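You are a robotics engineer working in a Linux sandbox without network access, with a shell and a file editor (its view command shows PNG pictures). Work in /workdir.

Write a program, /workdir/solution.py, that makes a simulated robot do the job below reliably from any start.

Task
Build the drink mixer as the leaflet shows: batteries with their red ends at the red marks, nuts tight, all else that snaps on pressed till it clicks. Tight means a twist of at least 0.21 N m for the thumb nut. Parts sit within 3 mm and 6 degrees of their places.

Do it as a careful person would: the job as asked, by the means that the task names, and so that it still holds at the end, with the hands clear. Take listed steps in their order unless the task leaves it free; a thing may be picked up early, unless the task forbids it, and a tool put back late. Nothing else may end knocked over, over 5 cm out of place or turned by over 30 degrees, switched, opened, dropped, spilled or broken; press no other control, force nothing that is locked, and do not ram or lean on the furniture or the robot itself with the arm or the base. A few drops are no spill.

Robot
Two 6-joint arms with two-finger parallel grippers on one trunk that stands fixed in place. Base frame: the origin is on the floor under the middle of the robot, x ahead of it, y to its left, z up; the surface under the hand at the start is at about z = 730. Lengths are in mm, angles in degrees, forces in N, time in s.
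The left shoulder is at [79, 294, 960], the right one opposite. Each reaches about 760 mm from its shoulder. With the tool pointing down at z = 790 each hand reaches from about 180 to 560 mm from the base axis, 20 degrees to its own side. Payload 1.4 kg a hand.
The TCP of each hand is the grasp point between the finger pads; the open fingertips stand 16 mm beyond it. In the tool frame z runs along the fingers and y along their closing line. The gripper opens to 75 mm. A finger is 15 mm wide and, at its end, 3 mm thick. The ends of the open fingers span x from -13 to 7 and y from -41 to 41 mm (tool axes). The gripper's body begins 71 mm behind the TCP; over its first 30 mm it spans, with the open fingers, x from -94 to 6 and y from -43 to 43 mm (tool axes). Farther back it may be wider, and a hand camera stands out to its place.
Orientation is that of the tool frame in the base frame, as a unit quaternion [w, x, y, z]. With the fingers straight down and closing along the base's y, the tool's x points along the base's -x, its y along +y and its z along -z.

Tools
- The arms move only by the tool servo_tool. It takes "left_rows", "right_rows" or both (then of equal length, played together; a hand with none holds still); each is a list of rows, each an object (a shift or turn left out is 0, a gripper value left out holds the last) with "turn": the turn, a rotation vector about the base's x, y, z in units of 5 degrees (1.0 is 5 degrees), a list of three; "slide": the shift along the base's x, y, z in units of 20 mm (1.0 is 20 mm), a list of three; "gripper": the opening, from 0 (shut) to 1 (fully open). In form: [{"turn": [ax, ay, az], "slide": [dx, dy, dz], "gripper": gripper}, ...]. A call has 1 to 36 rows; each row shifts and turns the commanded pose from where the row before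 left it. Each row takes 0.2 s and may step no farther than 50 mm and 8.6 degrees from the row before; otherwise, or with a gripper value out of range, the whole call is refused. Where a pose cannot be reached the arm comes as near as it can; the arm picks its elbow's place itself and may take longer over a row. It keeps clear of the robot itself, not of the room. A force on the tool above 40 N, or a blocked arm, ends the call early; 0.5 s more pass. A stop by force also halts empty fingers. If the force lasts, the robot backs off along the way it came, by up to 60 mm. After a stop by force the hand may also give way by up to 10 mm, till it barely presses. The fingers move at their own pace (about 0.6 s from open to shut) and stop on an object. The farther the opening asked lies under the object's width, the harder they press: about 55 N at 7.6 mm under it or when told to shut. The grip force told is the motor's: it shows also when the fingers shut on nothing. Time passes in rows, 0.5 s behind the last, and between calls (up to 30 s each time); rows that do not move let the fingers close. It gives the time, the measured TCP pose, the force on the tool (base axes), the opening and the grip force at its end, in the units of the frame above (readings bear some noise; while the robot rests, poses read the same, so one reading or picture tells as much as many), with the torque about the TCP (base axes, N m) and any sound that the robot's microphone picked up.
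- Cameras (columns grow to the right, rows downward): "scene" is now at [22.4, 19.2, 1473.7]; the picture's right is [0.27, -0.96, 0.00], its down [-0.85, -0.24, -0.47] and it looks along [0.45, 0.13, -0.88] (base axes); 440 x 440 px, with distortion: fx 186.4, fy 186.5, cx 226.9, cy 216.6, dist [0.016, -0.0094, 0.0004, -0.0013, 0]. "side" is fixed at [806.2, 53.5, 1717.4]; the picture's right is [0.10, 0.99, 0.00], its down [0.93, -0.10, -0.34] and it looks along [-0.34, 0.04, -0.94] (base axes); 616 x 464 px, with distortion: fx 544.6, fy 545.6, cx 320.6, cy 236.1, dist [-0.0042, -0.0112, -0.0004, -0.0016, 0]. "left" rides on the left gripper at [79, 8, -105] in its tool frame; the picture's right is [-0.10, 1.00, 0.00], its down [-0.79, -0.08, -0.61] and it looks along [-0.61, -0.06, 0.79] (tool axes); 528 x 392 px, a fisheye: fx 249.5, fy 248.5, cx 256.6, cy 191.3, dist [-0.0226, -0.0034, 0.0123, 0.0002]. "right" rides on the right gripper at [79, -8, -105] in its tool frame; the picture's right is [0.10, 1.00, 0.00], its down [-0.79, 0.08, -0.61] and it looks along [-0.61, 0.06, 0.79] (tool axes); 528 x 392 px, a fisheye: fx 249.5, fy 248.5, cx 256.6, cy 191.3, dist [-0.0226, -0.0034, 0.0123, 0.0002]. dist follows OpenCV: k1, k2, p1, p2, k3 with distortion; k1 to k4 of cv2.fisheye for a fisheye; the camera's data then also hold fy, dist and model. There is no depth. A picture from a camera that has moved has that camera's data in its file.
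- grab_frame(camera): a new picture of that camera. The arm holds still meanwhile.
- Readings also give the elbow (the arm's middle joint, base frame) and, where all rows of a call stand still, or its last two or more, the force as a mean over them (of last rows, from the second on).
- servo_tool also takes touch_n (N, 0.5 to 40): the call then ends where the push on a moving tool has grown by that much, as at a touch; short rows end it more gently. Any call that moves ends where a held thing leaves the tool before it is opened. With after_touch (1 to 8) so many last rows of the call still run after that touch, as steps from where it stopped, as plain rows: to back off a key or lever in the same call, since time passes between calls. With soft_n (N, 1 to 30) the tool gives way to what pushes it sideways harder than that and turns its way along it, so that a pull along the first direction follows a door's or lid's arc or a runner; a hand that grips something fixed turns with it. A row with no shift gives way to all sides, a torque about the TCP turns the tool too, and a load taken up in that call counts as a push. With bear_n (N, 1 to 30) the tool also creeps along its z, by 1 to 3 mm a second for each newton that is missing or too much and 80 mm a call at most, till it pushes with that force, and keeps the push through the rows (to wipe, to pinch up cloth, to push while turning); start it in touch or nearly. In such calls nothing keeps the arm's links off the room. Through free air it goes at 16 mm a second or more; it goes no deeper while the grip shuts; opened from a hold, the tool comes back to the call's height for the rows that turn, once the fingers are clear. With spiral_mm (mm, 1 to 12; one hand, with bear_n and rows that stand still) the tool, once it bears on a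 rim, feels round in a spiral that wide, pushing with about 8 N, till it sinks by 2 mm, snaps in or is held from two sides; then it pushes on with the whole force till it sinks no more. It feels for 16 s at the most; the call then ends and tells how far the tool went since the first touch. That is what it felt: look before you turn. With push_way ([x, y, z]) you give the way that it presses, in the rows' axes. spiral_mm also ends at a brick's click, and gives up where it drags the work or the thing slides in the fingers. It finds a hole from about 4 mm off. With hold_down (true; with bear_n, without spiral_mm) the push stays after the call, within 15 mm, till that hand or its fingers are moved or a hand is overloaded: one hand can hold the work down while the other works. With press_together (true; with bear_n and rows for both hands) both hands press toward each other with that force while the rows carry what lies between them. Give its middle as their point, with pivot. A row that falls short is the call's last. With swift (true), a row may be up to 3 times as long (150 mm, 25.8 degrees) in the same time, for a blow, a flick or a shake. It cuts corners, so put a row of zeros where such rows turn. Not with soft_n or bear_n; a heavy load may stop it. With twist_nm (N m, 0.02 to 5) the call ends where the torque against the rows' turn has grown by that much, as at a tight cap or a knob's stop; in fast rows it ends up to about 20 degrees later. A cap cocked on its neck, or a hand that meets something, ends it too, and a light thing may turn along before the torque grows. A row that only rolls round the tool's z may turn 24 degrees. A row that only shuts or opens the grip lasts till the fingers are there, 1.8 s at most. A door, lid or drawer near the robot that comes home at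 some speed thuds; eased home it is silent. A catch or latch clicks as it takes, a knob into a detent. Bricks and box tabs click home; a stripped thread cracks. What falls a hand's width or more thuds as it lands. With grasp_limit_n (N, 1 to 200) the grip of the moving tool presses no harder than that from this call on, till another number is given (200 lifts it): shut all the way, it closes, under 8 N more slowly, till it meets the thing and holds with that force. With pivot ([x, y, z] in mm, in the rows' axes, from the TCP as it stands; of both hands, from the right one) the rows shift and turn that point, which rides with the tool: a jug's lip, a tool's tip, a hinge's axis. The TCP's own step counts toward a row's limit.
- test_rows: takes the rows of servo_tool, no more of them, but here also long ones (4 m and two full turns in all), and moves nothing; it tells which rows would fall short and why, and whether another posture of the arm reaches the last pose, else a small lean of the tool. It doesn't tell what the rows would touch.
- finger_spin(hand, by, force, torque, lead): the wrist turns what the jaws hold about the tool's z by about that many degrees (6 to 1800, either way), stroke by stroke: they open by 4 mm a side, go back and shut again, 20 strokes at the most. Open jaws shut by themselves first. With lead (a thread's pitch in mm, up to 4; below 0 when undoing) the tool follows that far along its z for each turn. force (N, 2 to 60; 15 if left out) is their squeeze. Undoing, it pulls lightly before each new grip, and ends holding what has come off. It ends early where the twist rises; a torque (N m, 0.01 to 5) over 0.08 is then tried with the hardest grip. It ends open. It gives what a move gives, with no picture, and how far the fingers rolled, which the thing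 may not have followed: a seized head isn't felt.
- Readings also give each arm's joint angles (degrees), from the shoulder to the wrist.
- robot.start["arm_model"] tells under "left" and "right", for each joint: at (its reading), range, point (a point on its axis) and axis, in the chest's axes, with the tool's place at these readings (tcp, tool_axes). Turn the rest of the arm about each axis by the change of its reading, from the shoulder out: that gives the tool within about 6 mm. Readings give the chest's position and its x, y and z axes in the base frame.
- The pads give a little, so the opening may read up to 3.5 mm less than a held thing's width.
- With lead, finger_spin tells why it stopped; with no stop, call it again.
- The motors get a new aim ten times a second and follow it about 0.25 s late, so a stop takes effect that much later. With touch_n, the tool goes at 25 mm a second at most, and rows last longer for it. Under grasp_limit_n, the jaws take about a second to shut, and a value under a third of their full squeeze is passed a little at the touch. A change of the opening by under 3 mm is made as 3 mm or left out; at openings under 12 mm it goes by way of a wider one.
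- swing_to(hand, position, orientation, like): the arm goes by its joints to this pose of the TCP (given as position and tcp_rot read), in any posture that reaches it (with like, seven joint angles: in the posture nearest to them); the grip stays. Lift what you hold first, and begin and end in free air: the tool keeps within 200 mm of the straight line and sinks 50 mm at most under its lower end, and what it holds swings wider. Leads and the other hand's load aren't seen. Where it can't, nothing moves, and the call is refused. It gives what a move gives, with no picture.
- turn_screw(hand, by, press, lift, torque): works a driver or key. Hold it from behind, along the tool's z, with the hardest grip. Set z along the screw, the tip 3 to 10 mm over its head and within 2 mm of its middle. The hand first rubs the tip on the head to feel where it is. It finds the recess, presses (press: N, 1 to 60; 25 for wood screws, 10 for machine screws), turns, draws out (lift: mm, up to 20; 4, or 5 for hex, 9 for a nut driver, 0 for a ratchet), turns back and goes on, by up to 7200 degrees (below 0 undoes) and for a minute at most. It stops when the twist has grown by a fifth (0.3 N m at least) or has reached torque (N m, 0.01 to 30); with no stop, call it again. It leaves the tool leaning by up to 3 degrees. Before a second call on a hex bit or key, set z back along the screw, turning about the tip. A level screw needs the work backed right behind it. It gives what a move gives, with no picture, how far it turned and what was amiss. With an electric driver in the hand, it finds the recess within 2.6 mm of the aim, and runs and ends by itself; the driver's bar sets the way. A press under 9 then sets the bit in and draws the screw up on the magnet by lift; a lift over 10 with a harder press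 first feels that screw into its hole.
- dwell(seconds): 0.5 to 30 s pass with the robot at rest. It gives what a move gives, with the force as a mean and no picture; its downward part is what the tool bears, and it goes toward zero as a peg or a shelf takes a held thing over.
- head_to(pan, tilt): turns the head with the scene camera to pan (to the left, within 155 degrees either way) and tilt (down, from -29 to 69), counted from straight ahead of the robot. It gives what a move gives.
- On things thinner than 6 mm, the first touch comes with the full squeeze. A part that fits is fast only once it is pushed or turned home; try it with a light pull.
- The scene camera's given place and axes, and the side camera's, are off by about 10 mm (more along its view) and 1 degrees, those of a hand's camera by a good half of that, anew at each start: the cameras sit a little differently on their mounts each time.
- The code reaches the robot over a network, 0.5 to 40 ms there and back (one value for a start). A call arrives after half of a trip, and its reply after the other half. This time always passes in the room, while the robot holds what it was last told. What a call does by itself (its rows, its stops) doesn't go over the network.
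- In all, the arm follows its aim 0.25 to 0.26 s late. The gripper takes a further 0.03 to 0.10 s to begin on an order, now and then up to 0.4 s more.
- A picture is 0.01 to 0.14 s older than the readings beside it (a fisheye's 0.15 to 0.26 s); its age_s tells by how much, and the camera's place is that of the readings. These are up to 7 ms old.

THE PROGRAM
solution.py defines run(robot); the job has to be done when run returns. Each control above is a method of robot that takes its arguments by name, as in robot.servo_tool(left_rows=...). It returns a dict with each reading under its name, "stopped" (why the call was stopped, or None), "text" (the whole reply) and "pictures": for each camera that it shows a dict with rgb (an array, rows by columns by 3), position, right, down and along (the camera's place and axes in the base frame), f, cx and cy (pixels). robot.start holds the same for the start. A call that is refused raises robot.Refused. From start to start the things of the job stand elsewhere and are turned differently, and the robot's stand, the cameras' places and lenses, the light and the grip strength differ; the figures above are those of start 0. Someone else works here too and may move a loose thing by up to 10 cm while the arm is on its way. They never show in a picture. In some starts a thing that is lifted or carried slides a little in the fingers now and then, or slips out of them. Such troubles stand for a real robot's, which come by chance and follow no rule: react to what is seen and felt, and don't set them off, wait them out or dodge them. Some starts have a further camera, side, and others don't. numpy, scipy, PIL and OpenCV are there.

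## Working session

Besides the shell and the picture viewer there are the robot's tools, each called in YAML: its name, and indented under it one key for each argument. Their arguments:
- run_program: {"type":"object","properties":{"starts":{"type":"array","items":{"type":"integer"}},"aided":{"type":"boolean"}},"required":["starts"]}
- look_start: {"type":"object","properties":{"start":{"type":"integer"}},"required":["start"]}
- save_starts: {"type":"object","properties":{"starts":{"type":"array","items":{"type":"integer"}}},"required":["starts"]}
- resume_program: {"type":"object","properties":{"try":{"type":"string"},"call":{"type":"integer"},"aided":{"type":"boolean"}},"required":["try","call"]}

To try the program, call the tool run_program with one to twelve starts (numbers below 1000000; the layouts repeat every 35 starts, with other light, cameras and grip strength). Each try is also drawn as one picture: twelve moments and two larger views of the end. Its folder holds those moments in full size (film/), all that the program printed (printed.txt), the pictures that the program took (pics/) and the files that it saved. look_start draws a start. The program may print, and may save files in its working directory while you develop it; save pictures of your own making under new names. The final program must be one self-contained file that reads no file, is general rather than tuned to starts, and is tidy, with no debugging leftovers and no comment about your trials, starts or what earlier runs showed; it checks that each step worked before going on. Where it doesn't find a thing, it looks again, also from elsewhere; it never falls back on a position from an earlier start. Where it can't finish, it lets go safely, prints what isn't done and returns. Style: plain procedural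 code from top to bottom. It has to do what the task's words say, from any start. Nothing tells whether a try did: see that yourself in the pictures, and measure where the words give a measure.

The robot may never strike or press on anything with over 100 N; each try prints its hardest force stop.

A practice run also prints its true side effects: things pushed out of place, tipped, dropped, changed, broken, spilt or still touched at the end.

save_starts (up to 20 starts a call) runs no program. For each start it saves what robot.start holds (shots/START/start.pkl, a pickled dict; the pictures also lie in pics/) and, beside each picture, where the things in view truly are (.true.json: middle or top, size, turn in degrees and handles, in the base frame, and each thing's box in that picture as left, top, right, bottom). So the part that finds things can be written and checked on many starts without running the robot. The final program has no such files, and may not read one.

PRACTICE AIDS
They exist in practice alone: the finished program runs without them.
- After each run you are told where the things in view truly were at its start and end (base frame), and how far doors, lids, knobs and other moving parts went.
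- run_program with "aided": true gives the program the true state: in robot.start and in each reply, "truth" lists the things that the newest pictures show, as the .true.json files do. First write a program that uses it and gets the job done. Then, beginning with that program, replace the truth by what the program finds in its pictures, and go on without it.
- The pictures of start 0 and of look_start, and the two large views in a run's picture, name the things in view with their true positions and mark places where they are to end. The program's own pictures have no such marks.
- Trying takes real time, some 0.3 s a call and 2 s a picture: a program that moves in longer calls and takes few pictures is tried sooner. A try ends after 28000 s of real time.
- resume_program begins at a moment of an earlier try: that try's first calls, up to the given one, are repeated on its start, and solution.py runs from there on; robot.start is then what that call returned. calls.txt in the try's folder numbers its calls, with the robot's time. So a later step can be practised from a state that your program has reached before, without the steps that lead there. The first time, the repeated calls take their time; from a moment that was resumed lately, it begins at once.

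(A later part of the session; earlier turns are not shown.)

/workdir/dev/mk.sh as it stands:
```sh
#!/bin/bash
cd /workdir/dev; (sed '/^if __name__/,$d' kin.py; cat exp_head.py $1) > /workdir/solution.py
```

```bash
cd /workdir && cat src/42_find.py src/50_survey.py src/70_looking.py
```

```text
# ---------------------------------------------------------------- finding the parts
# A paint is a range of log(red / green), log(blue / green) and log(green), all zero for the table.

PAINTS = {"red": ((0.5, -0.4, -4), (4, 0.7, 2)), "teal": ((-4, 0.03, -2), (-0.25, 0.62, 2)), "blue": ((-4, 0.6, -2.5), (0, 4, 2)),
          "brass": ((-0.05, -4, -2), (0.5, -0.33, 2)), "dark": ((-0.35, -0.1, -4), (0.3, 0.7, -0.95)),
          "pale": ((-0.25, 0.1, -0.55), (0.06, 0.55, 2)), "grey": ((-0.3, 0.14, -1.3), (0.08, 0.65, 2))}
OBLONG = ("base", "tray", "cover", "bridge")
LYING = rot([0, 90, 0])
RESTS = {kind: [pose()] for kind in SHAPES}
RESTS["battery"] = [pose([0, 0, 7.3], LYING)]
RESTS["sleeve"] = [pose([0, 0, 8]), pose([-57, 0, 9], LYING)]
RESTS["whisk"] = [pose(), pose([-56, 0, 10.5], rot([0, 87.6, 0]))]
COUNTS = {"base": 1, "tray": 1, "cover": 1, "bridge": 1, "beaker": 1, "sleeve": 2, "cap": 1, "motor": 1, "dish": 1, "whisk": 1,
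          "battery": 4, "nut": 2, "knob": 1, "ring": 2}


def lattice(xs, ys, zs):
    return np.array([(x, y, z) for x in xs for y in ys for z in zs], float)


def outline(x, y, z):
    return np.vstack([lattice(np.linspace(-x, x, 5), (-y, y), [z]), lattice((-x, x), np.linspace(-y, y, 5), [z])])


def spot(paint, z, inner, outer):
    return [(paint, 1, np.vstack([circle(inner, z, 8), circle(inner * 0.6, z, 4)])), (paint, -1, circle(outer, z, 12))]


# Points of each part that show a paint, and points beside it that do not, each group with its weight.
PROBES = {
    "base": [("pale", 0.6, lattice((-40, 20, 80, 122), (-64, -25, 25, 64), [24])), ("dark", 0.6, outline(28, 57, 36) - [86, 0, 0]),
             ("teal", 0.6, outline(28, 57, 42) - [86, 0, 0]), ("pale", -0.6, outline(142, 84, 24)), ("dark", -0.6, outline(42, 71, 36) - [86, 0, 0])],
    "battery": [("teal", 0.65, lattice([0], [0], (-17, -10, -3, 4))), ("red", 0.6, lattice([0], [0], (15, 18))),
                ("teal", -0.6, lattice([0], (-12, 12), (-15, 0))), ("red", -0.6, lattice([0], (-12, 12), [16]))],
    "knob": spot("red", 12, 6, 17),
    "cover": [("teal", 1, outline(27, 56, 6)), ("teal", -1, outline(38, 67, 6))],
    "tray": [("grey", 1, outline(56, 24, 4)), ("grey", -1, outline(70, 38, 4))],
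    "dish": spot("grey", 6, 24, 37),
    "beaker": spot("dark", 90, 18, 36),
    "sleeve": [("dark", 1, lattice([0], [0], range(15, 112, 16))), ("dark", -1, np.vstack([circle(20, z, 6) for z in (70, 105)]))],
    "bridge": [("pale", 1, outline(63, 17, 12)), ("pale", -0.8, outline(74, 28, 12)), ("pale", -0.3, circle(5, 12, 3))],
    "ring": spot("blue", 6, 8, 17),
    "nut": spot("brass", 12, 10, 20),
    "whisk": [("grey", 0.8, circle(7, 105, 6)), ("grey", -1, circle(25, 105, 8)), ("grey", 0.4, circle(4, 5, 3)), ("grey", -0.4, circle(21, 5, 8))],
    "motor": spot("grey", 40, 15, 27),
    "cap": spot("red", 30, 19, 32),
}
PROBES_LYING = {
    "sleeve": [("dark", 1, lattice([0], [0], range(8, 112, 16))), ("dark", -1, np.r_[lattice([0], (-18, 18), (20, 57, 94)), [[0, 0, -12], [0, 0, 125]]])],
    "whisk": [("grey", 0.6, lattice([0], (-6, 6), (95, 105))), ("grey", 0.3, lattice([0], [0], (4, 25, 45, 65))),
              ("grey", -1, np.r_[lattice([0], (-11, 11), (25, 65)), lattice([0], (-23, 23), [100]), [[0, 0, 122]]])],
}


def probes(kind, T):
    """The paints, weights and points by which a part at this pose is known."""
    if abs(T[2, 2]) > 0.7:
        return [(paint, weight, apply(T, points)) for paint, weight, points in PROBES[kind]]
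    across = unit(np.cross(UP, T[:3, 2]))
    T = pose(T[:3, 3], np.c_[np.cross(across, T[:3, 2]), across, T[:3, 2]])
    return [(paint, weight, apply(T, points)) for paint, weight, points in PROBES_LYING.get(kind, PROBES[kind])]


def tones(view):
    red, green, blue = np.moveaxis(np.log(cv2.GaussianBlur(view["colour"], (0, 0), 0.6) + 0.03), -1, 0)
    return np.dstack([red - green, blue - green, green])


def is_wood(view):
    redness, blueness, brightness = np.moveaxis(tones(view), -1, 0)
    return (redness > -0.09) & (redness < 0.08) & (blueness > -0.2) & (blueness < 0.11) & (brightness > -1.1)


def painted(view, paint):
    """How well each pixel matches a paint, and whether it shows the room at all."""
    if paint not in view:
        low, high = np.array(PAINTS[paint], np.float32)
        inside = np.minimum(tones(view) - low, high - tones(view)) / np.float32([0.15, 0.1, 0.4])
        shown = view["field"] * view["clear"]
        view[paint] = (255 * np.dstack([np.clip(inside.min(2) + 0.5, 0, 1) * shown, shown])).astype(np.uint8)
    return view[paint]


def add_depth(views, things):
    """Enters in each picture how far off, pixel by pixel, these things hide what lies behind them."""
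    for view in views:
        depth = np.full(view["field"].shape, np.inf, np.float32)
        for thing in things:
            points = apply(thing["T"], SKINS[thing["kind"]])
            pixels = np.round(project(view, points)).astype(int).clip(0, np.array(depth.shape[::-1]) - 1)
            np.minimum.at(depth, (pixels[:, 1], pixels[:, 0]), norm(points - view["T"][:3, 3]).astype(np.float32))
        view["depth"] = np.minimum(view.get("depth", np.inf), cv2.erode(depth, np.ones((3, 3))))


def laid_out(view, image, x, y, z):
    """An image of this picture laid onto a level grid, and how far each point of the grid is from the camera."""
    eye = view["T"][:3, 3]
    away = np.sqrt(((x - eye[0]) ** 2 + (z - eye[2]) ** 2).astype(np.float32)[:, None] + ((y - eye[1]) ** 2).astype(np.float32))
    return cv2.remap(image, plane_pixels(view, x, y, z), None, cv2.INTER_NEAREST if image.ndim == 2 else cv2.INTER_LINEAR), away


def paint_layer(paint, views, x, y, z):
    """The share of the pictures that show this paint, at each point of a level grid."""
    total = np.zeros((len(x), len(y), 2), np.float32)
    for view in views:
        depth, away = laid_out(view, view["depth"], x, y, z)
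        total += laid_out(view, painted(view, paint), x, y, z)[0] * (away < depth + 6)[..., None]
    return total[..., 0] / (total[..., 1] + 30 + 8 * len(views))


def likely_places(kind, rest, views, area, count):
    """The poses in this area at which a part's probes meet their paints best."""
    x, y = (low - 150 + 2.0 * np.arange(4 * int((high - low + 300) / 8)) for low, high in area)
    yaws = [0] if kind not in OBLONG and tilt_of(rest) < 1 else range(0, 360, 4 if kind == "base" else 6)
    best, best_yaw, layers = np.full((len(x) - 150, len(y) - 150), -9, np.float32), np.zeros((len(x) - 150, len(y) - 150)), {}
    for yaw in yaws:
        score = np.zeros_like(best)
        for paint, weight, points in probes(kind, yawed(yaw) @ rest):
            for i, j, level in np.round(points / [2, 2, 6]).astype(int).clip([-75, -75, 0], 74):
                if (paint, level) not in layers:
                    layers[paint, level] = paint_layer(paint, views, x, y, TABLE + 6 * level)
                score += np.float32(weight / len(points)) * layers[paint, level][75 + i:i - 75, 75 + j:j - 75]
        best_yaw[score > best] = yaw
        best = np.maximum(best, score)
    best = cv2.GaussianBlur(best, (0, 0), 0.7)
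    i, j = np.nonzero((best == ndimage.maximum_filter(best, 15)) & (best > 0.12))
    return [yawed(best_yaw[i[k], j[k]], [x[75 + i[k]], y[75 + j[k]], TABLE]) @ rest for k in np.argsort(-best[i, j])[:count]]


def open_to(view, points, others):
    eye = view["T"][:3, 3]
    free = np.ones(len(points), bool)
    for shape, place in others:
        free &= ~hides(shape, apply(inv(place), points), apply(inv(place), eye), 0)
    return free


def paint_match(kind, T, views, others):
    score = 0
    for paint, weight, points in probes(kind, T):
        total = sum(open_to(view, points, [*others, *view["hands"]]) @ sample(painted(view, paint), project(view, points)).astype(float)
                    for view in views)
        score += weight * total[0] / (total[1] + 100)
    return score


def nearest_views(views, T, others, count):
    middle = T[None, :3, 3] + 10 * UP
    seeing = [view for view in views if sample(view["field"] * view["clear"], project(view, middle))[0] > 0.99 and open_to(view, middle, others)[0]]
    return sorted(seeing, key=lambda view: norm(view["T"][:3, 3] - middle[0]))[:count]


def shapes_near(things, place, radius=260):
    return [(SHAPES[thing["kind"]], thing["T"]) for thing in things if norm(thing["T"][:2, 3] - place[:2]) < radius]


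def leeway(kind):
    """How far, in mm and degrees, a part that stands about may be from a first guess."""
    return [3, 3, 1.2, 1, 1, 6] if kind == "battery" else [3, 3, 1, 0.3, 0.3, 4]


def search(kind, views, area, known, wanted, hints):
    """Candidates for a kind of part, best first, each with a score from 0 to 1."""
    found = []
    for rest in RESTS[kind]:
        for T in [*hints, *likely_places(kind, rest, views, area, wanted + 7)]:
            if any(overlaps(kind, raised(T, -4), other) for other in known if other["kind"] == "tray"):
                T = pose([*T[:2, 3], TABLE + rest[2, 3] + 4], T[:3, :3])
            middle = apply(T, MIDDLES[kind])
            others = shapes_near(known, middle)
            seeing = nearest_views(views, pose(middle), others, 8)
            if seeing and not any(overlaps(kind, T, other) for other in known):
                T = slide_onto(SHAPES[kind], T, seeing[:4], 4, others)
                T, match = fit(SHAPES[kind], T, seeing, leeway(kind), others, pose(apply(T, MIDDLES[kind])))
                colour = paint_match(kind, T, seeing, others)
                found.append({"kind": kind, "T": T, "score": match * min(max(colour, 0) / 0.7, 1)})
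        found.sort(key=lambda thing: -thing["score"])
        found = [thing for n, thing in enumerate(found) if not any(overlaps(kind, thing["T"], other) for other in found[:n])]
        if sum(thing["score"] > 0.45 for thing in found) >= wanted:
            break
    return found


def overlaps(kind, T, other):
    """Whether a part at this pose would stand inside another."""
    middle = apply(inv(other["T"]) @ T, MIDDLES[kind])
    solid = [dict(piece, bore=0) for piece in SHAPES[other["kind"]]]
    return hides(solid, middle[None], middle + 0.5, 4)[0]
# ---------------------------------------------------------------- the survey

# The left hand's poses, high over the table, as x, y, z, heading, tilt and roll; the right hand mirrors them.
SURVEY = [(250, 330, 950, 5, -8, 0), (330, 470, 960, 15, 12, -25), (450, 420, 965, 15, 22, 35), (470, 270, 960, 0, 28, -5),
          (400, 230, 940, -10, 0, -60), (300, 200, 940, -15, -5, 60), (480, 130, 965, -20, 26, 30), (440, 10, 960, -35, 20, -35),
          (330, 0, 945, -45, 8, 20), (240, 90, 945, -40, -12, -30), (330, 150, 990, -20, 15, 5), (400, 330, 935, 5, 5, 75)]
PARK = (230, 430, 980, 30, 0, 0)


def mirrored(hand, x, y, z, heading, tilt, roll):
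    s = SIDE[hand]
    return pose([x, y * s, z], pointing(heading * s, tilt, roll * s))


def survey_pictures(hand):
    views = []
    for place in SURVEY:
        follow(hand, [mirrored(hand, *place)] * 2)
        views.append(raw_picture(hand))
    follow(hand, [mirrored(hand, *PARK)])
    mounts = np.array([inv(view["read"]) @ view["T"] for view in views])
    state.given_mount[hand] = pose(mounts[:, :3, 3].mean(0), Rotation.from_matrix(mounts[:, :3, :3]).mean().as_matrix())
    table = np.stack(np.meshgrid(np.arange(200, 560, 10.0), np.arange(-350, 350, 10.0), [TABLE]), -1).reshape(-1, 3)
    backdrop = np.percentile([view["rgb"] for view in views], 75, axis=0).astype(np.float32)
    clear = backdrop.mean(2) > 0.6 * np.median(backdrop[:140, 150:380])
    seen = [sample(view["rgb"], pixels)[sample(clear.astype(np.float32), pixels) > 0.99] for view in views for pixels in [project(view, table)]]
    state.clear[hand], state.wood[hand] = clear, np.median(np.vstack(seen), 0).astype(np.float32)
    for view in views:
        view.update(mount=state.given_mount[hand], read=view["T"] @ inv(state.given_mount[hand]), clear=clear)
        develop(view, [])
    return views, develop(dict(views[0], rgb=backdrop), [])


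def survey():
    """Pictures of the whole table, from which the arms' errors and the fingers' places are worked out."""
    for hand in SIDE:
        jaws(hand, 75)
        follow(hand, [mirrored(hand, *PARK)])
    taken = {hand: survey_pictures(hand) for hand in SIDE}
    views = taken["left"][0] + taken["right"][0]
    errors, share = calibrate(views)
    for hand, (own, backdrop) in taken.items():
        backdrop["T"] = step_pose(errors[hand][18:]) @ state.given_mount[hand]
        fingers, _ = fit(finger_tips(hand, 75), pose(), [backdrop], [3, 3, 3, 0.5, 0.5, 1.5], spans=(8, 6, 4, 3, 2, 1.5, 1.5))
        state.errors[hand] = np.r_[errors[hand][:18], fingers[:3, 3], rotvec(fingers)]
        state.mount[hand] = inv(fingers) @ backdrop["T"]
        state.foot[hand] = foot_pose(hand, errors[hand])
        state.offsets[hand] = joint_errors(hand, np.array([0, 60, 70, 30, 90, 0]), errors[hand], 0)
        for view in own:
            view["hands"] = [(gripper(75), view["T"] @ inv(state.mount[hand]))]
    return views, share
# ---------------------------------------------------------------- keeping track of the parts

AREA = ((160, 860), (-620, 620))
FIRM = ("sleeve", "bridge", "motor")


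def the_base():
    return state.things[0]


def mounted(*kinds):
    return [thing for thing in state.things if "seat" in thing and (thing["kind"] in kinds or not kinds)]


def loose(*kinds):
    return [thing for thing in state.things if "seat" not in thing and thing["kind"] in (kinds or LEAFLET)]


def put_base(T):
    the_base()["T"] = T
    for part in mounted():
        part["T"] = T @ part["seat"]


def take_stock(views):
    """Finds the base and all parts that are not yet on it, and maps the rest of the room."""
    fitted, known = mounted(), []
    add_depth(views, [])
    for kind, count in COUNTS.items():
        wanted = count - len(mounted(kind))
        found = search(kind, views, AREA, known, wanted, [thing["T"] for thing in loose(kind)]) if wanted else []
        trace("found", kind, *["%.2f@%d,%d,%d" % (t["score"], *t["T"][:3, 3]) for t in found[:wanted + 1]])  #D
        found = [thing for thing in found[:wanted] if thing["score"] > 0.28]
        if kind == "base":
            if not found:
                raise Trouble("the base is not to be seen")
            for part in fitted:
                part["T"] = found[0]["T"] @ part["seat"]
            found += fitted + loose("peg")
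        known += found
        add_depth(views, found)
    state.things = known
    state.clutter, state.bare = map_clutter(views)


def look_around():
    """New pictures of the whole table, from above all that has been built."""
    views, maps = [], room()
    for hand in SIDE:
        work_with(hand)
        jaws(hand, 75)
        for place in SURVEY:
            try:
                travel(hand, raised(mirrored(hand, *place), 35), maps)
            except Trouble:
                continue
            views.append(dict(picture(hand), clear=state.clear[hand]))
    return views


def look(hand):
    """A close picture; what the hand holds hides part of it."""
    view = picture(hand)
    if state.held:
        state.held["T"] = view["tool"] @ inv(state.held["G"])
        view["hands"].append((SHAPES[state.held["kind"]], state.held["T"]))
    return view


def moved(piece, by):
    if "planes" in piece:
        return hull(piece["corners"] + by)
    return dict(piece, low=piece["low"] + by[2], high=piece["high"] + by[2], at=piece["at"] + by * [1, 1, 0])


def refit_base(view, radius=10):
    """Fits the base, with the parts that sit on it without play, to a close picture."""
    T, firm = the_base()["T"], mounted(*FIRM)
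    shape = SHAPES["base"] + [moved(piece, part["seat"][:3, 3]) for part in firm for piece in SHAPES[part["kind"]]]
    others = shapes_near(all_but(the_base(), state.held, *firm), T[:3, 3])
    starts = [T] + ([slide_onto(shape, yawed(yaw_of(T), [*T[:2, 3], TABLE]), [view], radius, others)] if radius else [])
    T, match = max((fit(shape, start, [view], [3, 3, 1.5, 0.6, 0.6, 2], others) for start in starts), key=lambda result: result[1])
    trace("  base", *gap(the_base()["T"], T), "m %.2f" % match)  #D
    if match < 0.27:
        raise Trouble("the base is not where it was")
    put_base(T)


def refit(thing, views):
    """Fits a loose part to close pictures."""
    kind, T = thing["kind"], thing["T"]
    if kind == "base":
        return refit_base(views[-1])
    others = shapes_near(all_but(thing), T[:3, 3])
    if len(views) == 1:
        T = slide_onto(SHAPES[kind], T, views, 7, others)
    T, match = fit(SHAPES[kind], T, views, leeway(kind), others, pose(apply(T, MIDDLES[kind])))
    colour = paint_match(kind, T, views[-1:], others)
    trace("  fit", kind, *gap(thing["T"], T), "m %.2f c %.2f" % (match, colour))  #D
    if match < 0.18 or colour < 0.15:
        raise Trouble(f"the {kind} is not where it was")
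    thing["T"] = T


def is_holding(hand):
    width = state.held["grip"]["width"]
    return abs(state.width[hand] - width) < min(3.5, 0.7 * width)


def check_hold(hand, lifted=True):
    """Takes a picture and corrects where the part sits in the fingers: they push it level as they shut, and later it may slide down."""
    thing = state.held
    if not is_holding(hand):
        raise Trouble(f"the {thing['kind']} is not in the fingers")
    view = look(hand)
    closing = view["tool"][:3, 1]
    frame = yawed(np.degrees(np.arctan2(-closing[0], closing[1])), apply(view["tool"], thing["grip"]["pinch"]))
    spread = [0.3, 0.7, 1.5, 0.7, 3, 0.7] if lifted else [1, 1, 0.3, 0.7, 1, 1]
    others = shapes_near(all_but(thing), frame[:3, 3])
    fits = [fit(SHAPES[thing["kind"]], raised(thing["T"], -drop), [dict(view, hands=view["hands"][:2])], spread, others, frame)
            for drop in ((0, 4, 8, 12) if lifted else (0,))]
    T, match = max(fits, key=lambda result: result[1] + 0.08 * (result is fits[0]))
    trace("  in hand", *gap(inv(frame) @ thing["T"], inv(frame) @ T), "m", *["%.2f" % f[1] for f in fits])  #D
    if match > 0.15:
        thing["T"], thing["G"] = T, inv(T) @ view["tool"]
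    return view


def sits_at(thing, seat, view):
    """Whether a picture shows the part in its seat; its pose is set to what is seen."""
    refit_base(view)
    kind, T = thing["kind"], the_base()["T"] @ seat
    others = shapes_near(all_but(thing), T[:3, 3])
    frame = pose(apply(T, MIDDLES[kind]))
    fits = [fit(SHAPES[kind], start, [view], [2, 2, 0.7, 1, 1, 2], others, frame) for start in (T, slide_onto(SHAPES[kind], T, [view], 8, others))]
    thing["T"], match = max(fits, key=lambda result: result[1] + 0.08 * (result is fits[0]))
    shift, turn = gap(inv(the_base()["T"]) @ T, inv(the_base()["T"]) @ thing["T"])
    trace("  SITS", kind, shift, turn, "m", *["%.2f" % f[1] for f in fits], "c %.2f" % paint_match(kind, thing["T"], [view], others))  #D
    return match > 0.15 and norm(shift) < 3.5
```

```bash
cd /workdir && cat src/65_holds.py src/75_handling.py
```

```text
# ---------------------------------------------------------------- ways to hold and to seat the parts

ANY_TURN = range(0, 360, 15)
TILTS = (-40, -30, -20, -10, 0, 10, 20, 28, 35, 42, 48)


def hold(point, width, depth, tilt, heading=0, frame=np.eye(3), seats=True):
    """A way to hold a part: the tool's pose in the part's frame, with the fingers reaching so deep past the point."""
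    R = pointing(0, tilt)
    outline = np.array([(6, 0, -60), (6, 0, 16), (-7, 0, 16), (-19, 0, 0), (-38, 0, -22)]) @ R.T
    level = outline[:, 2].min() + depth
    cuts = [a + (b - a) * (level - a[2]) / (b[2] - a[2]) for a, b in zip(outline, outline[1:]) if (a[2] - level) * (b[2] - level) < 0]
    pinch = (cuts[0] + cuts[-1]) / 2 @ R if tilt < 60 else np.array([-1.5, 0, 7])
    R = frame @ pointing(heading, tilt)
    return {"G": pose(point - R @ pinch, R), "pinch": pinch, "width": width, "tilt": abs(tilt), "seats": seats}


HOLDS = {
    "base": [hold((-86, y, 37), 58, 7, tilt, heading) for y in (-30, 0, 30) for tilt in TILTS[3:] for heading in (90, -90)],
    "battery": [hold((0, 0, -1), 13.7, 4, tilt, heading, LYING.T) for heading in (0, 180) for tilt in (-42, -32, -22, -10, 0, 10, 22, 32, 42, 48)]
               + [hold((0, 0, 0), 49, 4, tilt, heading, LYING.T, False) for heading in (90, -90) for tilt in TILTS],
    "knob": [hold((0, 0, 8), 20.8, 5, tilt) for tilt in TILTS],
    "cover": [hold((0, 0, 14), width, 5, tilt, heading) for width, heading in ((11.2, 90), (42, 0)) for tilt in TILTS],
    "dish": [hold((0, y, 9), 2, 3.5, tilt) for y in (-29.2, 29.2) for tilt in TILTS],
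    "beaker": [hold((0, 0, 84), 57, 5, tilt) for tilt in (*TILTS, 55, 62, 69, 75, 79)],
    "sleeve": [hold((0, 0, z), 17.4, 12, tilt) for z in (75, 95) for tilt in (*TILTS[3:], 55, 62, 69, 75, 81)],
    "bridge": [hold((x, 0, 7), 43.6, 5, tilt) for x in (-30, 0, 30) for tilt in TILTS],
    "ring": [hold((0, 0, 4.8), 21.2, 3.3, tilt) for tilt in TILTS],
    "nut": [hold((0, 0, 8), 27.2, 5, tilt) for tilt in TILTS],
    "whisk": [hold((0, 0, 106), 28.6, 4, tilt) for tilt in (*TILTS, 55, 62, 69, 75)],
    "motor": [hold((0, 0, 28), 39.2, 8, tilt) for tilt in TILTS] + [hold((0, 0, 34), 39.2, 5, tilt) for tilt in (54, 59)],
    "cap": [hold((0, 0, 20), 47.8, 8, tilt) for tilt in TILTS] + [hold((0, 0, 24), 47.8, 5, 54)],
}
TURNS = {"base": (0,), "battery": (0,), "cover": (0, 180), "bridge": (0, 180)}
PICK_LIFT = {"sleeve": 90, "motor": 50, "cap": 50}
HOVER = 22
ROOM_TO_OPEN = 14


def fitting(places, entry, steepest=75, snaps=False, spare=8, R=np.eye(3)):
    """How a part goes on: its seats on the base, how far above them it meets its guide, the most the
    fingers may tilt, whether it snaps, and how much wider the fingers may open there."""
    return SimpleNamespace(seats=[pose(place, R) for place in places], entry=entry, steepest=steepest, snaps=snaps, spare=spare)


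LEAFLET = {
    "battery": fitting([(-86, y, 31) for y in SLOTS], 16.5, 32, True, 3.5, LYING),
    "knob": fitting([(-26, -50, 24.5)], 8.5, 35, True),
    "cover": fitting([(-86, 0, 38)], 5, 35, True, 10),
    "dish": fitting([(50, 0, 24)], 4),
    "beaker": fitting([(50, 0, 26)], 10),
    "sleeve": fitting([(-4, 0, 24), (104, 0, 24)], 146),
    "bridge": fitting([(50, 0, 138)], 32),
    "ring": fitting([(-4, 0, 150), (104, 0, 150)], 20),
    "nut": fitting([(-4, 0, 166), (104, 0, 166)], 4),
    "whisk": fitting([(50, 0, 50)], 100),
    "motor": fitting([(50, 0, 150)], 12, 28, True),
    "cap": fitting([(50, 0, 162)], 28, 28, True),
}


def ease(hand, T, width, maps, lift, seat=False):
    """How comfortably the hand comes straight down to this pose; below 0 if it cannot. A seat has room for the fingertips."""
    if reach(hand, T[:3, 3]) > 790:
        return -1
    postures = [joints(hand, T)]
    if joint_slack(hand, postures[0]) < 2:
        return -1
    postures.append(joints(hand, raised(T, lift)))
    slack = min(joint_slack(hand, q) for q in postures)
    if slack < 2:
        return -1
    postures += [joints(hand, raised(T, up)) for up in np.arange(20, lift - 10, 25)]
    tips, rest = 22, 22
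    for q in postures:
        tips, rest = np.minimum((tips, rest), clearances(hand, q, width, maps))
        if (tips < 0 and not seat) or rest < 2:
            return -1
    tilt = tilt_of(T @ pose(R=DOWN))
    space = min(rest, 15) - 2 * max(7 - rest, 0) + 0.8 * min(tips, 7) + 0.6 * min(slack, 16)
    return max(12 + space - 0.1 * tilt - 0.1 * max(tilt - 30, 0) - 25 * min(abs(T[2, 1]), 0.2), 0)


def ways_to(kind, T, maps, among=None, seat=False):
    """For each hand and hold that can reach a part at this pose: the ease, and the best turn about the part's axis."""
    lift, spare = (LEAFLET[kind].entry + HOVER, LEAFLET[kind].spare) if seat else (PICK_LIFT.get(kind, 45), ROOM_TO_OPEN)
    turns = (0, 10, -10) if seat and kind == "battery" else TURNS.get(kind, ANY_TURN)
    T, ways = grounded(kind, T), {}
    for hand, n in [(hand, n) for hand in SIDE for n in range(len(HOLDS[kind]))] if among is None else among:
        grip = HOLDS[kind][n]
        if not seat or (grip["seats"] and grip["tilt"] <= LEAFLET[kind].steepest):
            best = max((ease(hand, T @ yawed(turn) @ grip["G"], min(grip["width"] + spare, 75), maps, lift, seat), turn) for turn in turns)
            if best[0] >= 0:
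                ways[hand, n] = best
    return ways
# ---------------------------------------------------------------- handling the parts

PECKS = [(0, 0), (-2.3, 0), (2.3, 0), (-1.2, 2), (-1.2, -2), (1.2, 2), (1.2, -2), (0, 0), (-4.5, 0), (4.5, 0),
         (-3.5, 2), (-3.5, -2), (3.5, 2), (3.5, -2)]
LENGTHWISE_PECKS = [(0, 0), (-1.7, 0), (1.7, 0), (-3.4, 0), (3.4, 0), (0, 0), (-5, 0), (5, 0)]
WHISK_NECK = 9.5
NUT_SEAT, NUT_PITCH, NUT_TORQUE = 159, 1.25, 0.42


def grasp(hand, thing, n, turn):
    """Brings the fingers round a thing, looking on the way, and shuts them."""
    kind, grip = thing["kind"], HOLDS[thing["kind"]][n]
    thing["T"] = thing["T"] @ yawed(turn)
    work_with(hand)
    jaws(hand, grip["width"] + ROOM_TO_OPEN)
    travel(hand, raised(thing["T"] @ grip["G"], PICK_LIFT.get(kind, 45)))
    views = [look(hand)]
    refit(thing, views)
    settle(hand, raised(thing["T"] @ grip["G"], PICK_LIFT.get(kind, 45) - 3), 2.5)
    for up, within in ((20, 1.5), (0, 0.8)):
        follow(hand, [raised(thing["T"] @ grip["G"], up + 2)], 12)
        settle(hand, raised(thing["T"] @ grip["G"], up), within)
        views.append(look(hand))
        refit(thing, views)
    settle(hand, thing["T"] @ grip["G"], 1.2)
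    jaws(hand, 0)
    off = inv(tool(hand)) @ thing["T"] @ grip["G"]
    thing.update(grip=grip, G=grip["G"] @ inv(pose(off[:3, 3] * [1, 0, 1], rot(rotvec(off) * [0, 1, 0]))))
    state.held = thing
    trace("  shut", kind, off[:3, 3], rotvec(off), "w", state.width[hand])  #D
    if not is_holding(hand):
        release(hand, ROOM_TO_OPEN)
        raise Trouble(f"the fingers missed the {kind}")


def pick(hand, thing, n, turn):
    grasp(hand, thing, n, turn)
    if thing["kind"] == "sleeve" and abs(thing["T"][2, 3] - TABLE - 8) < 4:
        state.things.append({"kind": "peg", "T": pose([*thing["T"][:2, 3], TABLE])})
    check_hold(hand, lifted=False)
    back_out(hand)
    check_hold(hand)


def release(hand, spare):
    relax(hand)
    thing, state.held = state.held, None
    thing["T"] = tool(hand) @ inv(thing["G"])
    jaws(hand, max(thing["grip"]["width"], state.width[hand]) + spare)


def set_down(hand, T):
    """Sets the held part down on the table at this pose."""
    thing = state.held
    travel(hand, raised(T @ thing["G"], 35))
    check_hold(hand)
    follow(hand, [raised(T @ thing["G"], 9)], 10)
    settle(hand, raised(T @ thing["G"], 6), 1.2)
    lower(hand, raised(T @ thing["G"], -4), most=5)
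    release(hand, ROOM_TO_OPEN)
    thing["T"] = shifted(T, (thing["T"][:3, 3] - T[:3, 3]) * [1, 1, 0])
    back_out(hand)
    refit(thing, [look(hand)])


def rake(hand, thing, T, pull):
    """Sets the shut fingertips on a part, or into it, at this pose, and draws it along."""
    offset = T[:3, 3] - thing["T"][:3, 3]
    work_with(hand)
    jaws(hand, 0)
    travel(hand, raised(T, 30))
    refit(thing, [look(hand)])
    T = pose([*(thing["T"][:3, 3] + offset)[:2], T[2, 3]], T[:3, :3])
    settle(hand, raised(T, 10), 1.5)
    lower(hand, T)
    if thing["kind"] != "dish":
        press(hand, 4, apply(tool(hand), [0, 0, 16]))
    start = tool(hand)
    servo(hand, rows_along(pose(), [pose(pull)], 6) + [{}])
    thing["T"] = shifted(thing["T"], gap(start, tool(hand))[0] * [1, 1, 0])
    trace("  raked", *gap(start, tool(hand)), state.reply[hand + "_wrist_force"])  #D
    back_out(hand)
    refit(thing, [look(hand)])


def drag_base(hand, n):
    """Takes the base by its battery box and slides it to its goal."""
    base = the_base()
    grasp(hand, base, n, 0)
    goal = base["goal"] @ base["G"]
    goal[2, 3] = tool(hand)[2, 3]
    steer(hand, [goal], 8)
    for _ in range(3):
        shift, turn = gap(tool(hand), goal)
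        servo(hand, rows_along(pose(), [pose(shift.clip(-15, 15) * [1, 1, 0], rot(turn.clip(-5, 5) * [0, 0, 1]))], 8) + [{}])
    release(hand, ROOM_TO_OPEN)
    back_out(hand)
    refit_base(look(hand))


def over(seat, up, aside=(0, 0, 0)):
    """The tool's pose that has the held part so far above its seat."""
    return shifted(the_base()["T"] @ seat @ state.held["G"], UP * up + aside)


def touch(hand, seat, entry, offset):
    """Lets the part down on its guide, off the middle along and across the fingers. Gives the height above the seat that it comes to."""
    closing = tool(hand)[:3, 1] * [1, 1, 0]
    aside = offset[0] * np.cross(closing, UP) + offset[1] * closing
    relax(hand)
    steer(hand, [over(seat, entry + 7, (tool(hand)[:3, 3] - over(seat, 0)[:3, 3]) * [1, 1, 0])])
    settle(hand, over(seat, entry + 5, aside), 1.0)
    height = entry - 7 + lower(hand, over(seat, entry - 7, aside))
    trace("  touch", offset, "%.1f" % (height - entry), part_at(hand, seat))  #D
    if not is_holding(hand):
        raise Trouble(f"the {state.held['kind']} was knocked out of the fingers")
    return height


def enter(hand, seat, entry):
    """Tries spot after spot till the part sinks past its guide's rim; a shallow guide's rim is felt first."""
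    rim = entry if entry > 6 else touch(hand, seat, entry, (6, 0))
    pecks = LENGTHWISE_PECKS if state.held["kind"] == "battery" else PECKS
    return any(touch(hand, seat, entry, offset) < rim - (4.5 if entry > 6 else 2.2) for offset in pecks)


def sink(hand, seat, height):
    """Lowers the part along its guide. Gives how far above this height it stays."""
    return lower(hand, over(seat, height, (tool(hand)[:3, 3] - over(seat, 0)[:3, 3]) * [1, 1, 0]))


def press_home(hand, seat, snaps):
    """Presses the held part harder and harder till a snap is heard."""
    for newtons in (9, 13, 17, 21, 25, 29):
        if state.snaps > snaps or not press(hand, newtons, apply(tool(hand) @ inv(state.held["G"]), MIDDLES[state.held["kind"]])):
            break
        trace("  press", newtons, part_at(hand, seat))  #D
    relax(hand)
    return state.snaps > snaps


def insert(hand, seat):
    """Takes the held part from above its seat all the way in. Tells whether it got there."""
    kind, snaps = state.held["kind"], state.snaps
    how = LEAFLET[kind]
    travel(hand, over(seat, how.entry + HOVER))
    refit_base(check_hold(hand))
    follow(hand, [over(seat, how.entry + 10)], 10)
    settle(hand, over(seat, how.entry + 8), 1.2)
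    refit_base(check_hold(hand), 0)
    if not enter(hand, seat, how.entry):
        return False
    if kind == "whisk" and (sink(hand, seat, WHISK_NECK + 5) > 3 or not enter(hand, seat, WHISK_NECK)):
        return False
    height = sink(hand, seat, -5) - 5
    trace("  down %.1f" % height, part_at(hand, seat))  #D
    if how.snaps:
        return height < 10 and press_home(hand, seat, snaps)
    if height > 3.5:
        press(hand, 9, apply(tool(hand) @ inv(state.held["G"]), MIDDLES[kind]))
        trace("  pushed", part_at(hand, seat))  #D
        relax(hand)
        height = sink(hand, seat, -5) - 5
    probe(hand, seat)  #D
    return height < 4.5


def mount(hand, thing, seat, turn):
    """Seats the held part, lets go and looks whether it sits."""
    if not any(insert(hand, seat @ yawed(turn)) for _ in range(2)):
        raise Trouble(f"the {thing['kind']} does not go in")
    release(hand, LEAFLET[thing["kind"]].spare)
    follow(hand, [raised(tool(hand), 30)], 8)
    if sits_at(thing, seat, look(hand)):
        thing.update(seat=seat, T=the_base()["T"] @ seat)


def widest_stroke(nut):
    """The hand, the hold and the first and last angle of the longest clockwise stroke on a nut."""
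    maps, strokes = room(nut), []
    for hand in SIDE:
        for grip in HOLDS["nut"]:
            poses = [nut["T"] @ yawed(turn) @ grip["G"] for turn in ANY_TURN]
            free = [min(joint_slack(hand, joints(hand, raised(T, up))) for up in (-8, 0)) > 7 and ease(hand, T, 37, maps, 20, True) >= 0 for T in poses]
            span = -15
            for k, clear in enumerate(free * 2):
                span = min(span + 15, 180) if clear else -15
                strokes.append((span - grip["tilt"] + 20 * (hand == state.hand), span, hand, grip, 15 * k))
    _, span, hand, grip, first = max(strokes, key=lambda stroke: stroke[0])
    if span < 30:
        raise Trouble("no room to turn the nut")
    return hand, grip, first, first - span


def twist(hand, T, degrees, **options):
    """Commands a clockwise turn about this pose's axis, from the commanded pose on."""
    axis = shifted(pose(R=T[:3, :3]), state.read[hand][:3, 3] + T[:3, 3] - tool(hand)[:3, 3])
    steps = np.linspace(0, degrees, math.ceil(abs(degrees) / 5) + 1)[1:]
    return servo(hand, rows_along(state.aim[hand], [axis @ yawed(-step) @ inv(axis) @ state.aim[hand] for step in steps], 20), **options)


def pull_tight(hand, T, room_left):
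    """Turns on by small steps, as far as there is room, till the nut bears the torque."""
    torques = [0]
    for _ in range(int(min(room_left, 45) / 3)):
        if not twist(hand, T, 3) or not servo(hand, [{}, {}]):
            break
        torques.append(state.reply[hand + "_torque"][2])
        if min(torques[-2:]) > NUT_TORQUE - 0.05 and np.mean(torques[-2:]) > NUT_TORQUE:
            trace("  tight", np.array(torques) * 100)  #D
            return True
    trace("  not tight", np.array(torques) * 100)  #D
    return False


def tighten(nut):
    """Screws a nut down stroke by stroke till it is tight."""
    hand, grip, first, last = widest_stroke(nut)
    trace("TIGHTEN", hand, grip["tilt"], first, last)  #D
    work_with(hand)
    jaws(hand, 37)
    travel(hand, raised(nut["T"] @ yawed(first) @ grip["G"], 20))
    for stroke in range(int(4000 / (first - last))):
        if stroke % 4 == 0:
            refit_base(look(hand))
        T = nut["T"]
        settle(hand, T @ yawed(first) @ grip["G"], 1.0)
        jaws(hand, 0)
        if abs(state.width[hand] - grip["width"]) > 3:
            jaws(hand, 37)
            del nut["seat"]
            raise Trouble("the nut is off its post")
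        start = tool(hand)
        free = servo(hand, [row([0, 0, -3])]) and twist(hand, T, first - last, twist_nm=0.2)
        turned = (yaw_of(start @ inv(tool(hand))) + 30) % 360 - 30
        trace("  stroke", stroke, "%.0f" % turned, (inv(T) @ tool(hand) @ inv(grip["G"]))[:3, 3], nut["seat"][2, 3], state.reply[hand + "_torque"])  #D
        nut["tight"] = not free and pull_tight(hand, T, first - last - turned + 5)
        relax(hand)
        jaws(hand, 37)
        nut["seat"] = raised(nut["seat"], max(-NUT_PITCH * turned / 360, NUT_SEAT - nut["seat"][2, 3]))
        put_base(the_base()["T"])
        if nut["tight"]:
            return
        now = first - (yaw_of(start @ inv(tool(hand))) + 30) % 360 + 30
        follow(hand, [nut["T"] @ yawed(turn) @ grip["G"] for turn in [*np.arange(now, first, 7), first]], 25)
    raise Trouble("the nut does not get tight")
```

```bash
cd /workdir && cat src/60_paths.py src/90_run.py dev/hooks.py mk.sh
```

```text
# ---------------------------------------------------------------- keeping clear
# The room is a map of heights. Each margin has its own copy, widened and raised by that much.

CELL, MAP_CORNER, MAP_SIZE = 2.0, np.array([-40.0, -800.0]), (520, 800)
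MARGINS = (0, 2, 4, 7, 10, 15, 22)
TIP = surface(finger(1, 0)[:1], 4)
FINGER = surface(finger(1, 0)[1:], 7)
FINGER = FINGER[FINGER[:, 2] < -6]
HAND_BODY = np.vstack([surface(PALM[:1] + CAMERA, 8), surface(PALM[1:], 12)])
BALL = surface([drum(-20, 20, 36)], 22)
LOADS = {kind: surface(shape, 7) for kind, shape in SHAPES.items()}


def cells(points):
    index = ((points[..., :2] - MAP_CORNER) / CELL).astype(int)
    return index[..., 0].clip(0, MAP_SIZE[0] - 1), index[..., 1].clip(0, MAP_SIZE[1] - 1)


def disc(radius):
    steps = np.arange(-int(radius), int(radius) + 1)
    return (np.hypot(steps[:, None], steps) <= radius + 0.01).astype(np.uint8)


def robot_heights():
    """The robot's own beam and shoulders; the arms keep off them by their readings, so these errors are added."""
    x, y = MAP_CORNER[:, None, None] + CELL * np.indices(MAP_SIZE)
    reads = [(hand, pose([260, side, 780], pointing(0, 0))) for hand in SIDE for side in (0, 250 * SIDE[hand])]
    off = np.max([apply(true_flange(hand, T, state.errors[hand], 0), [0, 0, -80]) - apply(T, [0, 0, -80]) for hand, T in reads], 0)
    beam = (860 + off[2]) * ((x < 164 + off[0]) & (np.abs(y) < 430))
    return np.maximum(beam, 1030 * (np.hypot(x - 60, np.abs(y) - 300) < 55)).astype(np.float32)


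def map_clutter(views):
    """The heights of all that is not a known thing, and where the table top is bare.
    Space is free where pictures look through it at the table or at a known thing, or where only known things hide it."""
    x, y = (corner + 2 * CELL * (np.arange(size // 2) + 0.5) for corner, size in zip(MAP_CORNER, MAP_SIZE))
    sights = []
    for view in views:
        wood = cv2.erode(is_wood(view).astype(np.uint8), np.ones((2, 2)))
        sight = np.where(np.isfinite(view["depth"]), view["depth"] + 4, np.where(wood, 1e4, -1))
        sights.append(sight.astype(np.float32) * view["field"] * view["clear"])
    heights = np.full((len(x), len(y)), TABLE + 280, np.float32)
    for z in TABLE + np.array([160, 130, 100, 80, 60, 45, 32, 22, 14, 7, 0]):
        sight, away = np.swapaxes([laid_out(view, sight, x, y, z) for view, sight in zip(views, sights)], 0, 1)
        heights[((sight > away).sum(0) >= 2) | ((sight > 0).sum(0) >= 3 + 1.5 * (sight < 0).sum(0))] = z
    heights = cv2.resize(ndimage.median_filter(heights, 3), MAP_SIZE[::-1], interpolation=cv2.INTER_NEAREST)
    for thing in state.things:
        heights[footprint(thing, 2)] = TABLE
    bare = cv2.morphologyEx((heights == TABLE).astype(np.uint8), cv2.MORPH_OPEN, disc(4))
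    edge = ndimage.median_filter(bare.argmax(0), 151).clip(None, 170)
    heights[np.arange(MAP_SIZE[0])[:, None] < edge + 3] = TABLE
    return np.maximum(heights, robot_heights()), (bare > 0) & (np.arange(MAP_SIZE[0])[:, None] > edge)


def footprint(thing, margin, T=None):
    covered = np.zeros(MAP_SIZE, np.uint8)
    i, j = cells(apply(thing["T"] if T is None else T, LOADS[thing["kind"]]))
    cv2.fillConvexPoly(covered, cv2.convexHull(np.c_[j, i]), 1)
    return cv2.dilate(covered, disc(margin / CELL)) > 0


def all_but(*without):
    return [thing for thing in state.things if not any(thing is other for other in without)]


def grounded(kind, T):
    """This pose, raised if the part would reach into the table."""
    return raised(T, max(0, TABLE + 0.3 - apply(T, LOADS[kind])[:, 2].min()) if kind != "base" else 0)


def room(*without, also=()):
    """The height maps of all that stands about, save these things."""
    heights = state.clutter.copy()
    for thing in [*all_but(*without), *also]:
        points = apply(thing["T"], SKINS[thing["kind"]])
        np.maximum.at(heights, cells(points), points[:, 2].astype(np.float32))
    return np.array([cv2.dilate(heights, disc(margin / CELL)) + 0.7 * margin for margin in MARGINS])


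def joints(hand, T):
    """The true joint angles for a true pose."""
    return inverse(hand, inv(state.foot[hand]) @ T)


def joint_slack(hand, q):
    """How many degrees the joints have left; the elbow is kept from going straight."""
    return min(joint_room(q - state.offsets[hand]), q[2] - state.offsets[hand][2] - 27)


def arm(hand, q):
    """The tool's pose and points along the middle of the arm, from the elbow to the fingers."""
    T, places, _ = forward(hand, q)
    hand_points = apply(T, [(-44, 0, -120), (-60, 0, -75), (-10, 30, -75), (-10, -30, -75), (-10, 0, -20), (80, 0, -105)])
    spine = np.vstack([np.linspace(places[2], places[3], 6), places[4], apply(T, [-44, 0, -205]), hand_points])
    return state.foot[hand] @ T, apply(state.foot[hand], spine)


def margin_of(maps, points):
    i, j = cells(points)
    passed = (points[:, 2] > maps[:, i, j]).all(1)
    return MARGINS[passed.sum() - 1] if passed[0] else -1


def clearances(hand, q, width, maps):
    """How far the fingertips, and how far the rest of the arm, keep from the room."""
    T, spine = arm(hand, q)
    tips, fingers = (apply(T, np.vstack([half + [0, width / 2, 0], half * [1, -1, 1] - [0, width / 2, 0]])) for half in (TIP, FINGER))
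    rest = np.vstack([fingers, apply(T, HAND_BODY), (spine[3:8, None] + BALL).reshape(-1, 3)])
    return margin_of(maps, tips) if tips[:, 2].min() > TABLE else -1, min(margin_of(maps, rest), 2 * (rest[:, 2].min() - TABLE))


def clearance(hand, q, width, maps, load, other):
    """How far the arm, and the points of its load, keep from the room and from the other arm's spine."""
    T, spine = arm(hand, q)
    ends = apply(T, np.vstack([[0, 0, 16]] + ([] if load is None else [load])))
    return min(*clearances(hand, q, width, maps), margin_of(maps, ends), ends[:, 2].min() - TABLE, norm(spine[:, None] - other).min() - 95)


def spine_of(hand):
    return arm(hand, joints(hand, tool(hand)))[1]


def swing(hand, first, last):
    """Joint angles on the straight way between two postures, about 15 mm of the hand's travel apart."""
    return np.linspace(first, last, math.ceil(norm((last - first) * [9, 8, 7, 4, 3, 2]) / 15) + 2)


def route(hand, goal, maps, width, load):
    """Postures that lead to the goal well clear of everything, or None."""
    start, other = tool(hand), spine_of(OTHER[hand])
    ends = [joints(hand, start), joints(hand, goal)]
    limits = JOINT_LOW + state.offsets[hand] + [3, 3, 10, 3, 3, 3], JOINT_HIGH + state.offsets[hand] - 3
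    tight = [(T[:3, 3], clearance(hand, q, width, maps, load, other)) for T, q in zip((start, goal), ends)]
    homes = [pose([x, y * SIDE[hand], z], pointing(0, tilt)) for x, y, z, tilt in
             ((300, 300, 1010, 0), (380, 150, 1050, 25), (420, 300, 1080, 35), (380, 450, 1040, 20))]
    for T in (start, goal):
        back = -rot([0, 0, bearing(hand, T[:3, 3])])[:, 0]
        steps = [UP * up + back * inward for up, inward in ((50, 0), (110, 0), (110, 70), (190, 30), (190, 130), (20, 90), (280, 110))]
        homes += [shifted(T, step) for step in steps + [-70 * T[:3, 2]]]
    stops = ends + [joints(hand, T).clip(*limits) for T in homes]
    lengths = np.array([[len(swing(hand, a, b)) + 3.0 for b in stops] for a in stops])
    for margin in (22, 15, 10, 4):
        costs, checked = lengths.copy(), set()
        while True:
            total, before = sparse.csgraph.dijkstra(costs, indices=1, return_predecessors=True)
            if total[0] > 1e5:
                break
            chain = [0]
            while chain[-1] != 1:
                chain.append(before[chain[-1]])
            for a, b in zip(chain, chain[1:]):
                if (a, b) not in checked and not all(
                        clearance(hand, q, width, maps, load, other) >=
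                        min([margin] + [max(0, norm(arm(hand, q)[0][:3, 3] - at) - 25) / 4 + least - 3 for at, least in tight])
                        for q in swing(hand, stops[a], stops[b])):
                    costs[a, b] = costs[b, a] = 1e6
                    break
                checked.add((a, b))
            else:
                return [stops[k] for k in chain]
    return None


def back_out(hand):
    """Takes the hand straight up to where it last came in from free air."""
    relax(hand)
    rise = state.way_out[hand] - tool(hand)[2, 3]
    if rise > 6:
        follow(hand, [raised(tool(hand), rise)], 10)
    state.way_out[hand] = 0


def travel(hand, goal, maps=None):
    """Takes the hand, and what it holds, through free air to the goal."""
    back_out(hand)
    held = state.held if hand == state.hand else None
    load = held and apply(inv(held["G"]), LOADS[held["kind"]])
    maps = room(held) if maps is None else maps
    for _ in range(3):
        stops = route(hand, goal, maps, state.width[hand], load)
        if stops is None:
            raise Trouble("no clear way")
        rows, last = [], state.read[hand]
        for first, then in zip(stops, stops[1:]):
            path = [as_read(hand, arm(hand, q)[0]) for q in swing(hand, first, then)[::-2][::-1]]
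            rows += rows_along(last, path, 40) + [{}]
            last = path[-1]
        servo(hand, rows)
        state.aim[hand] = state.read[hand]
        if state.reply["stopped"]:
            raise Trouble("stopped on the way")
        if norm(gap(tool(hand), goal)[0]) < 15:
            state.way_out[hand] = goal[2, 3]
            return
    raise Trouble("fell short")


def park(hand):
    if norm(gap(tool(hand), mirrored(hand, *PARK))[0]) > 30:
        travel(hand, mirrored(hand, *PARK))


def work_with(hand):
    park(OTHER[hand])
    back_out(hand)
    state.hand = hand
def begin(robot):
    state.robot = robot
    note(robot.start)
    state.aim = dict(state.read)
    views, _ = survey()
    state.clutter = robot_heights()
    try:
        take_stock(views)
    except Trouble as trouble:
        print("Trouble:", trouble)


def build():
    steps = [("base", place_base)] + [(kind, fit_nuts) if kind == "nut" else (kind, fit_next, kind) for kind in LEAFLET]
    if state.things and mounted():  #D
        steps = steps[1:]  #D
    while steps and persevere(*steps[0][1:]):
        steps.pop(0)
    try:
        free_the_hands()
        for hand in (state.hand or "left", OTHER[state.hand or "left"]):
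            park(hand)
    except (Trouble, state.robot.Refused) as trouble:
        print("Trouble:", trouble)
    print("Not done: " + ", ".join(step[0] for step in steps) if steps else "The mixer is built.")


def run(robot):
    begin(robot)
    build()
import pickle, os, time, glob, traceback
np.set_printoptions(precision=1,suppress=True,linewidth=220)
DEV=SimpleNamespace(out=None,shots=[],resume={},stop=None,probe=(),t0=time.time(),troubles=0,most=3)
class Stop(BaseException): pass
class Rec:
    def __init__(s,robot,n=0): s.r=robot; s.start=robot.start; s.Refused=robot.Refused; s.n=n
    def __getattr__(s,n):
        def f(**k):
            r=getattr(s.r,n)(**k); s.n+=1
            x=' | '.join(l for l in r['text'].split('\n') if l.startswith(('heard','stopped')) or 'out of reach' in l)
            if x: trace('   !',x[:170])
            if r.get('truth'): DEV.truth=r['truth']
            return r
        return f
def trace(*a):
    if DEV.out is None: DEV.out=open('trace.txt','w',buffering=1)
    print(getattr(state.robot,'n',0),*a,file=DEV.out)
def part_at(hand,seat):
    T=inv(the_base()['T'])@tool(hand)@inv(state.held['G']); s,t=gap(seat,T)
    return '%s %s F%s'%(s,t,np.array(state.reply[hand+'_wrist_force']))
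def slim(v): return {k:x for k,x in v.items() if k not in('colour','field','depth',*PAINTS)}
def flush_shots():
    for s in DEV.shots:
        os.makedirs('looks',exist_ok=True); pickle.dump((s[0],s[1],[dict(t) for t in state.things]),open('looks/%04d.pkl'%s[0],'wb'))
    DEV.shots=[]
_look=look
def look(hand):
    flush_shots(); v=_look(hand); DEV.shots.append((state.robot.n,slim(v))); return v
_take_stock=take_stock
def take_stock(views):
    flush_shots(); os.makedirs('ck',exist_ok=True); pickle.dump([slim(v) for v in views],open('ck/views%04d.pkl'%state.robot.n,'wb')); _take_stock(views)
def checkpoint_now():
    flush_shots(); d={k:v for k,v in vars(state).items() if k!='robot'}; d['reply']=dict(d['reply'],pictures={})
    os.makedirs('ck',exist_ok=True); pickle.dump(d,open('ck/%04d.pkl'%state.robot.n,'wb')); trace('CK %ds cpu %ds'%(time.time()-DEV.t0,time.process_time()))
    if DEV.stop and DEV.stop(): raise Stop
def trace_trouble(t):
    flush_shots(); trace('TROUBLE',t,'@',*[f.name for f in traceback.extract_tb(t.__traceback__)[1:]]); DEV.troubles+=1
    if DEV.troubles>DEV.most: raise Stop
def probe(hand,seat):
    if state.held['kind'] in DEV.probe: press_home(hand,seat,state.snaps)
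def rel_truth(*names):
    r=state.robot.grab_frame(camera='side' if 'side' in state.robot.start['pictures'] else 'scene'); tr=r.get('truth')
    if not tr: return
    tr=tr['things'] if isinstance(tr,dict) else tr
    b=[t for t in tr if t['name']=='mixer base'][0]; B=yawed(b['yaw'],[*b['centre'][:2],730])
    trace('  truth',[(t['name'],apply(inv(B),t['centre']).round(1).tolist(),t['tilt']) for t in tr if any(n in t['name'] for n in names) and norm(np.array(t['centre'][:2])-b['centre'][:2])<135])
def resume(robot,fn):
    vars(state).update(pickle.load(open(fn,'rb'))); state.robot=Rec(robot,int(os.path.basename(fn)[:4])); note(robot.start); state.aim=dict(state.read)
def run(robot):
    try:
        if DEV.resume: resume(robot,DEV.resume)
        else: begin(Rec(robot))
        build()
    except Stop: print('stopped for a look')
    finally: flush_shots(); trace('END %ds cpu %ds'%(time.time()-DEV.t0,time.process_time()))
#!/bin/bash
# usage: mk.sh final | mk.sh 'python line for DEV settings' [more dev files] -> solution.py
cd /workdir
if [ "$1" = final ]; then for f in src/*.py; do grep -v '#D$' $f; echo; echo; done | python3 -c "import sys,re; print(re.sub(r'\n{4,}','\n\n\n',sys.stdin.read()).rstrip())" > solution.py
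else (for f in src/*.py dev/hooks.py "${@:2}"; do cat $f; echo; echo; done; echo "$1") > solution.py; fi
python3 -m py_compile solution.py
```

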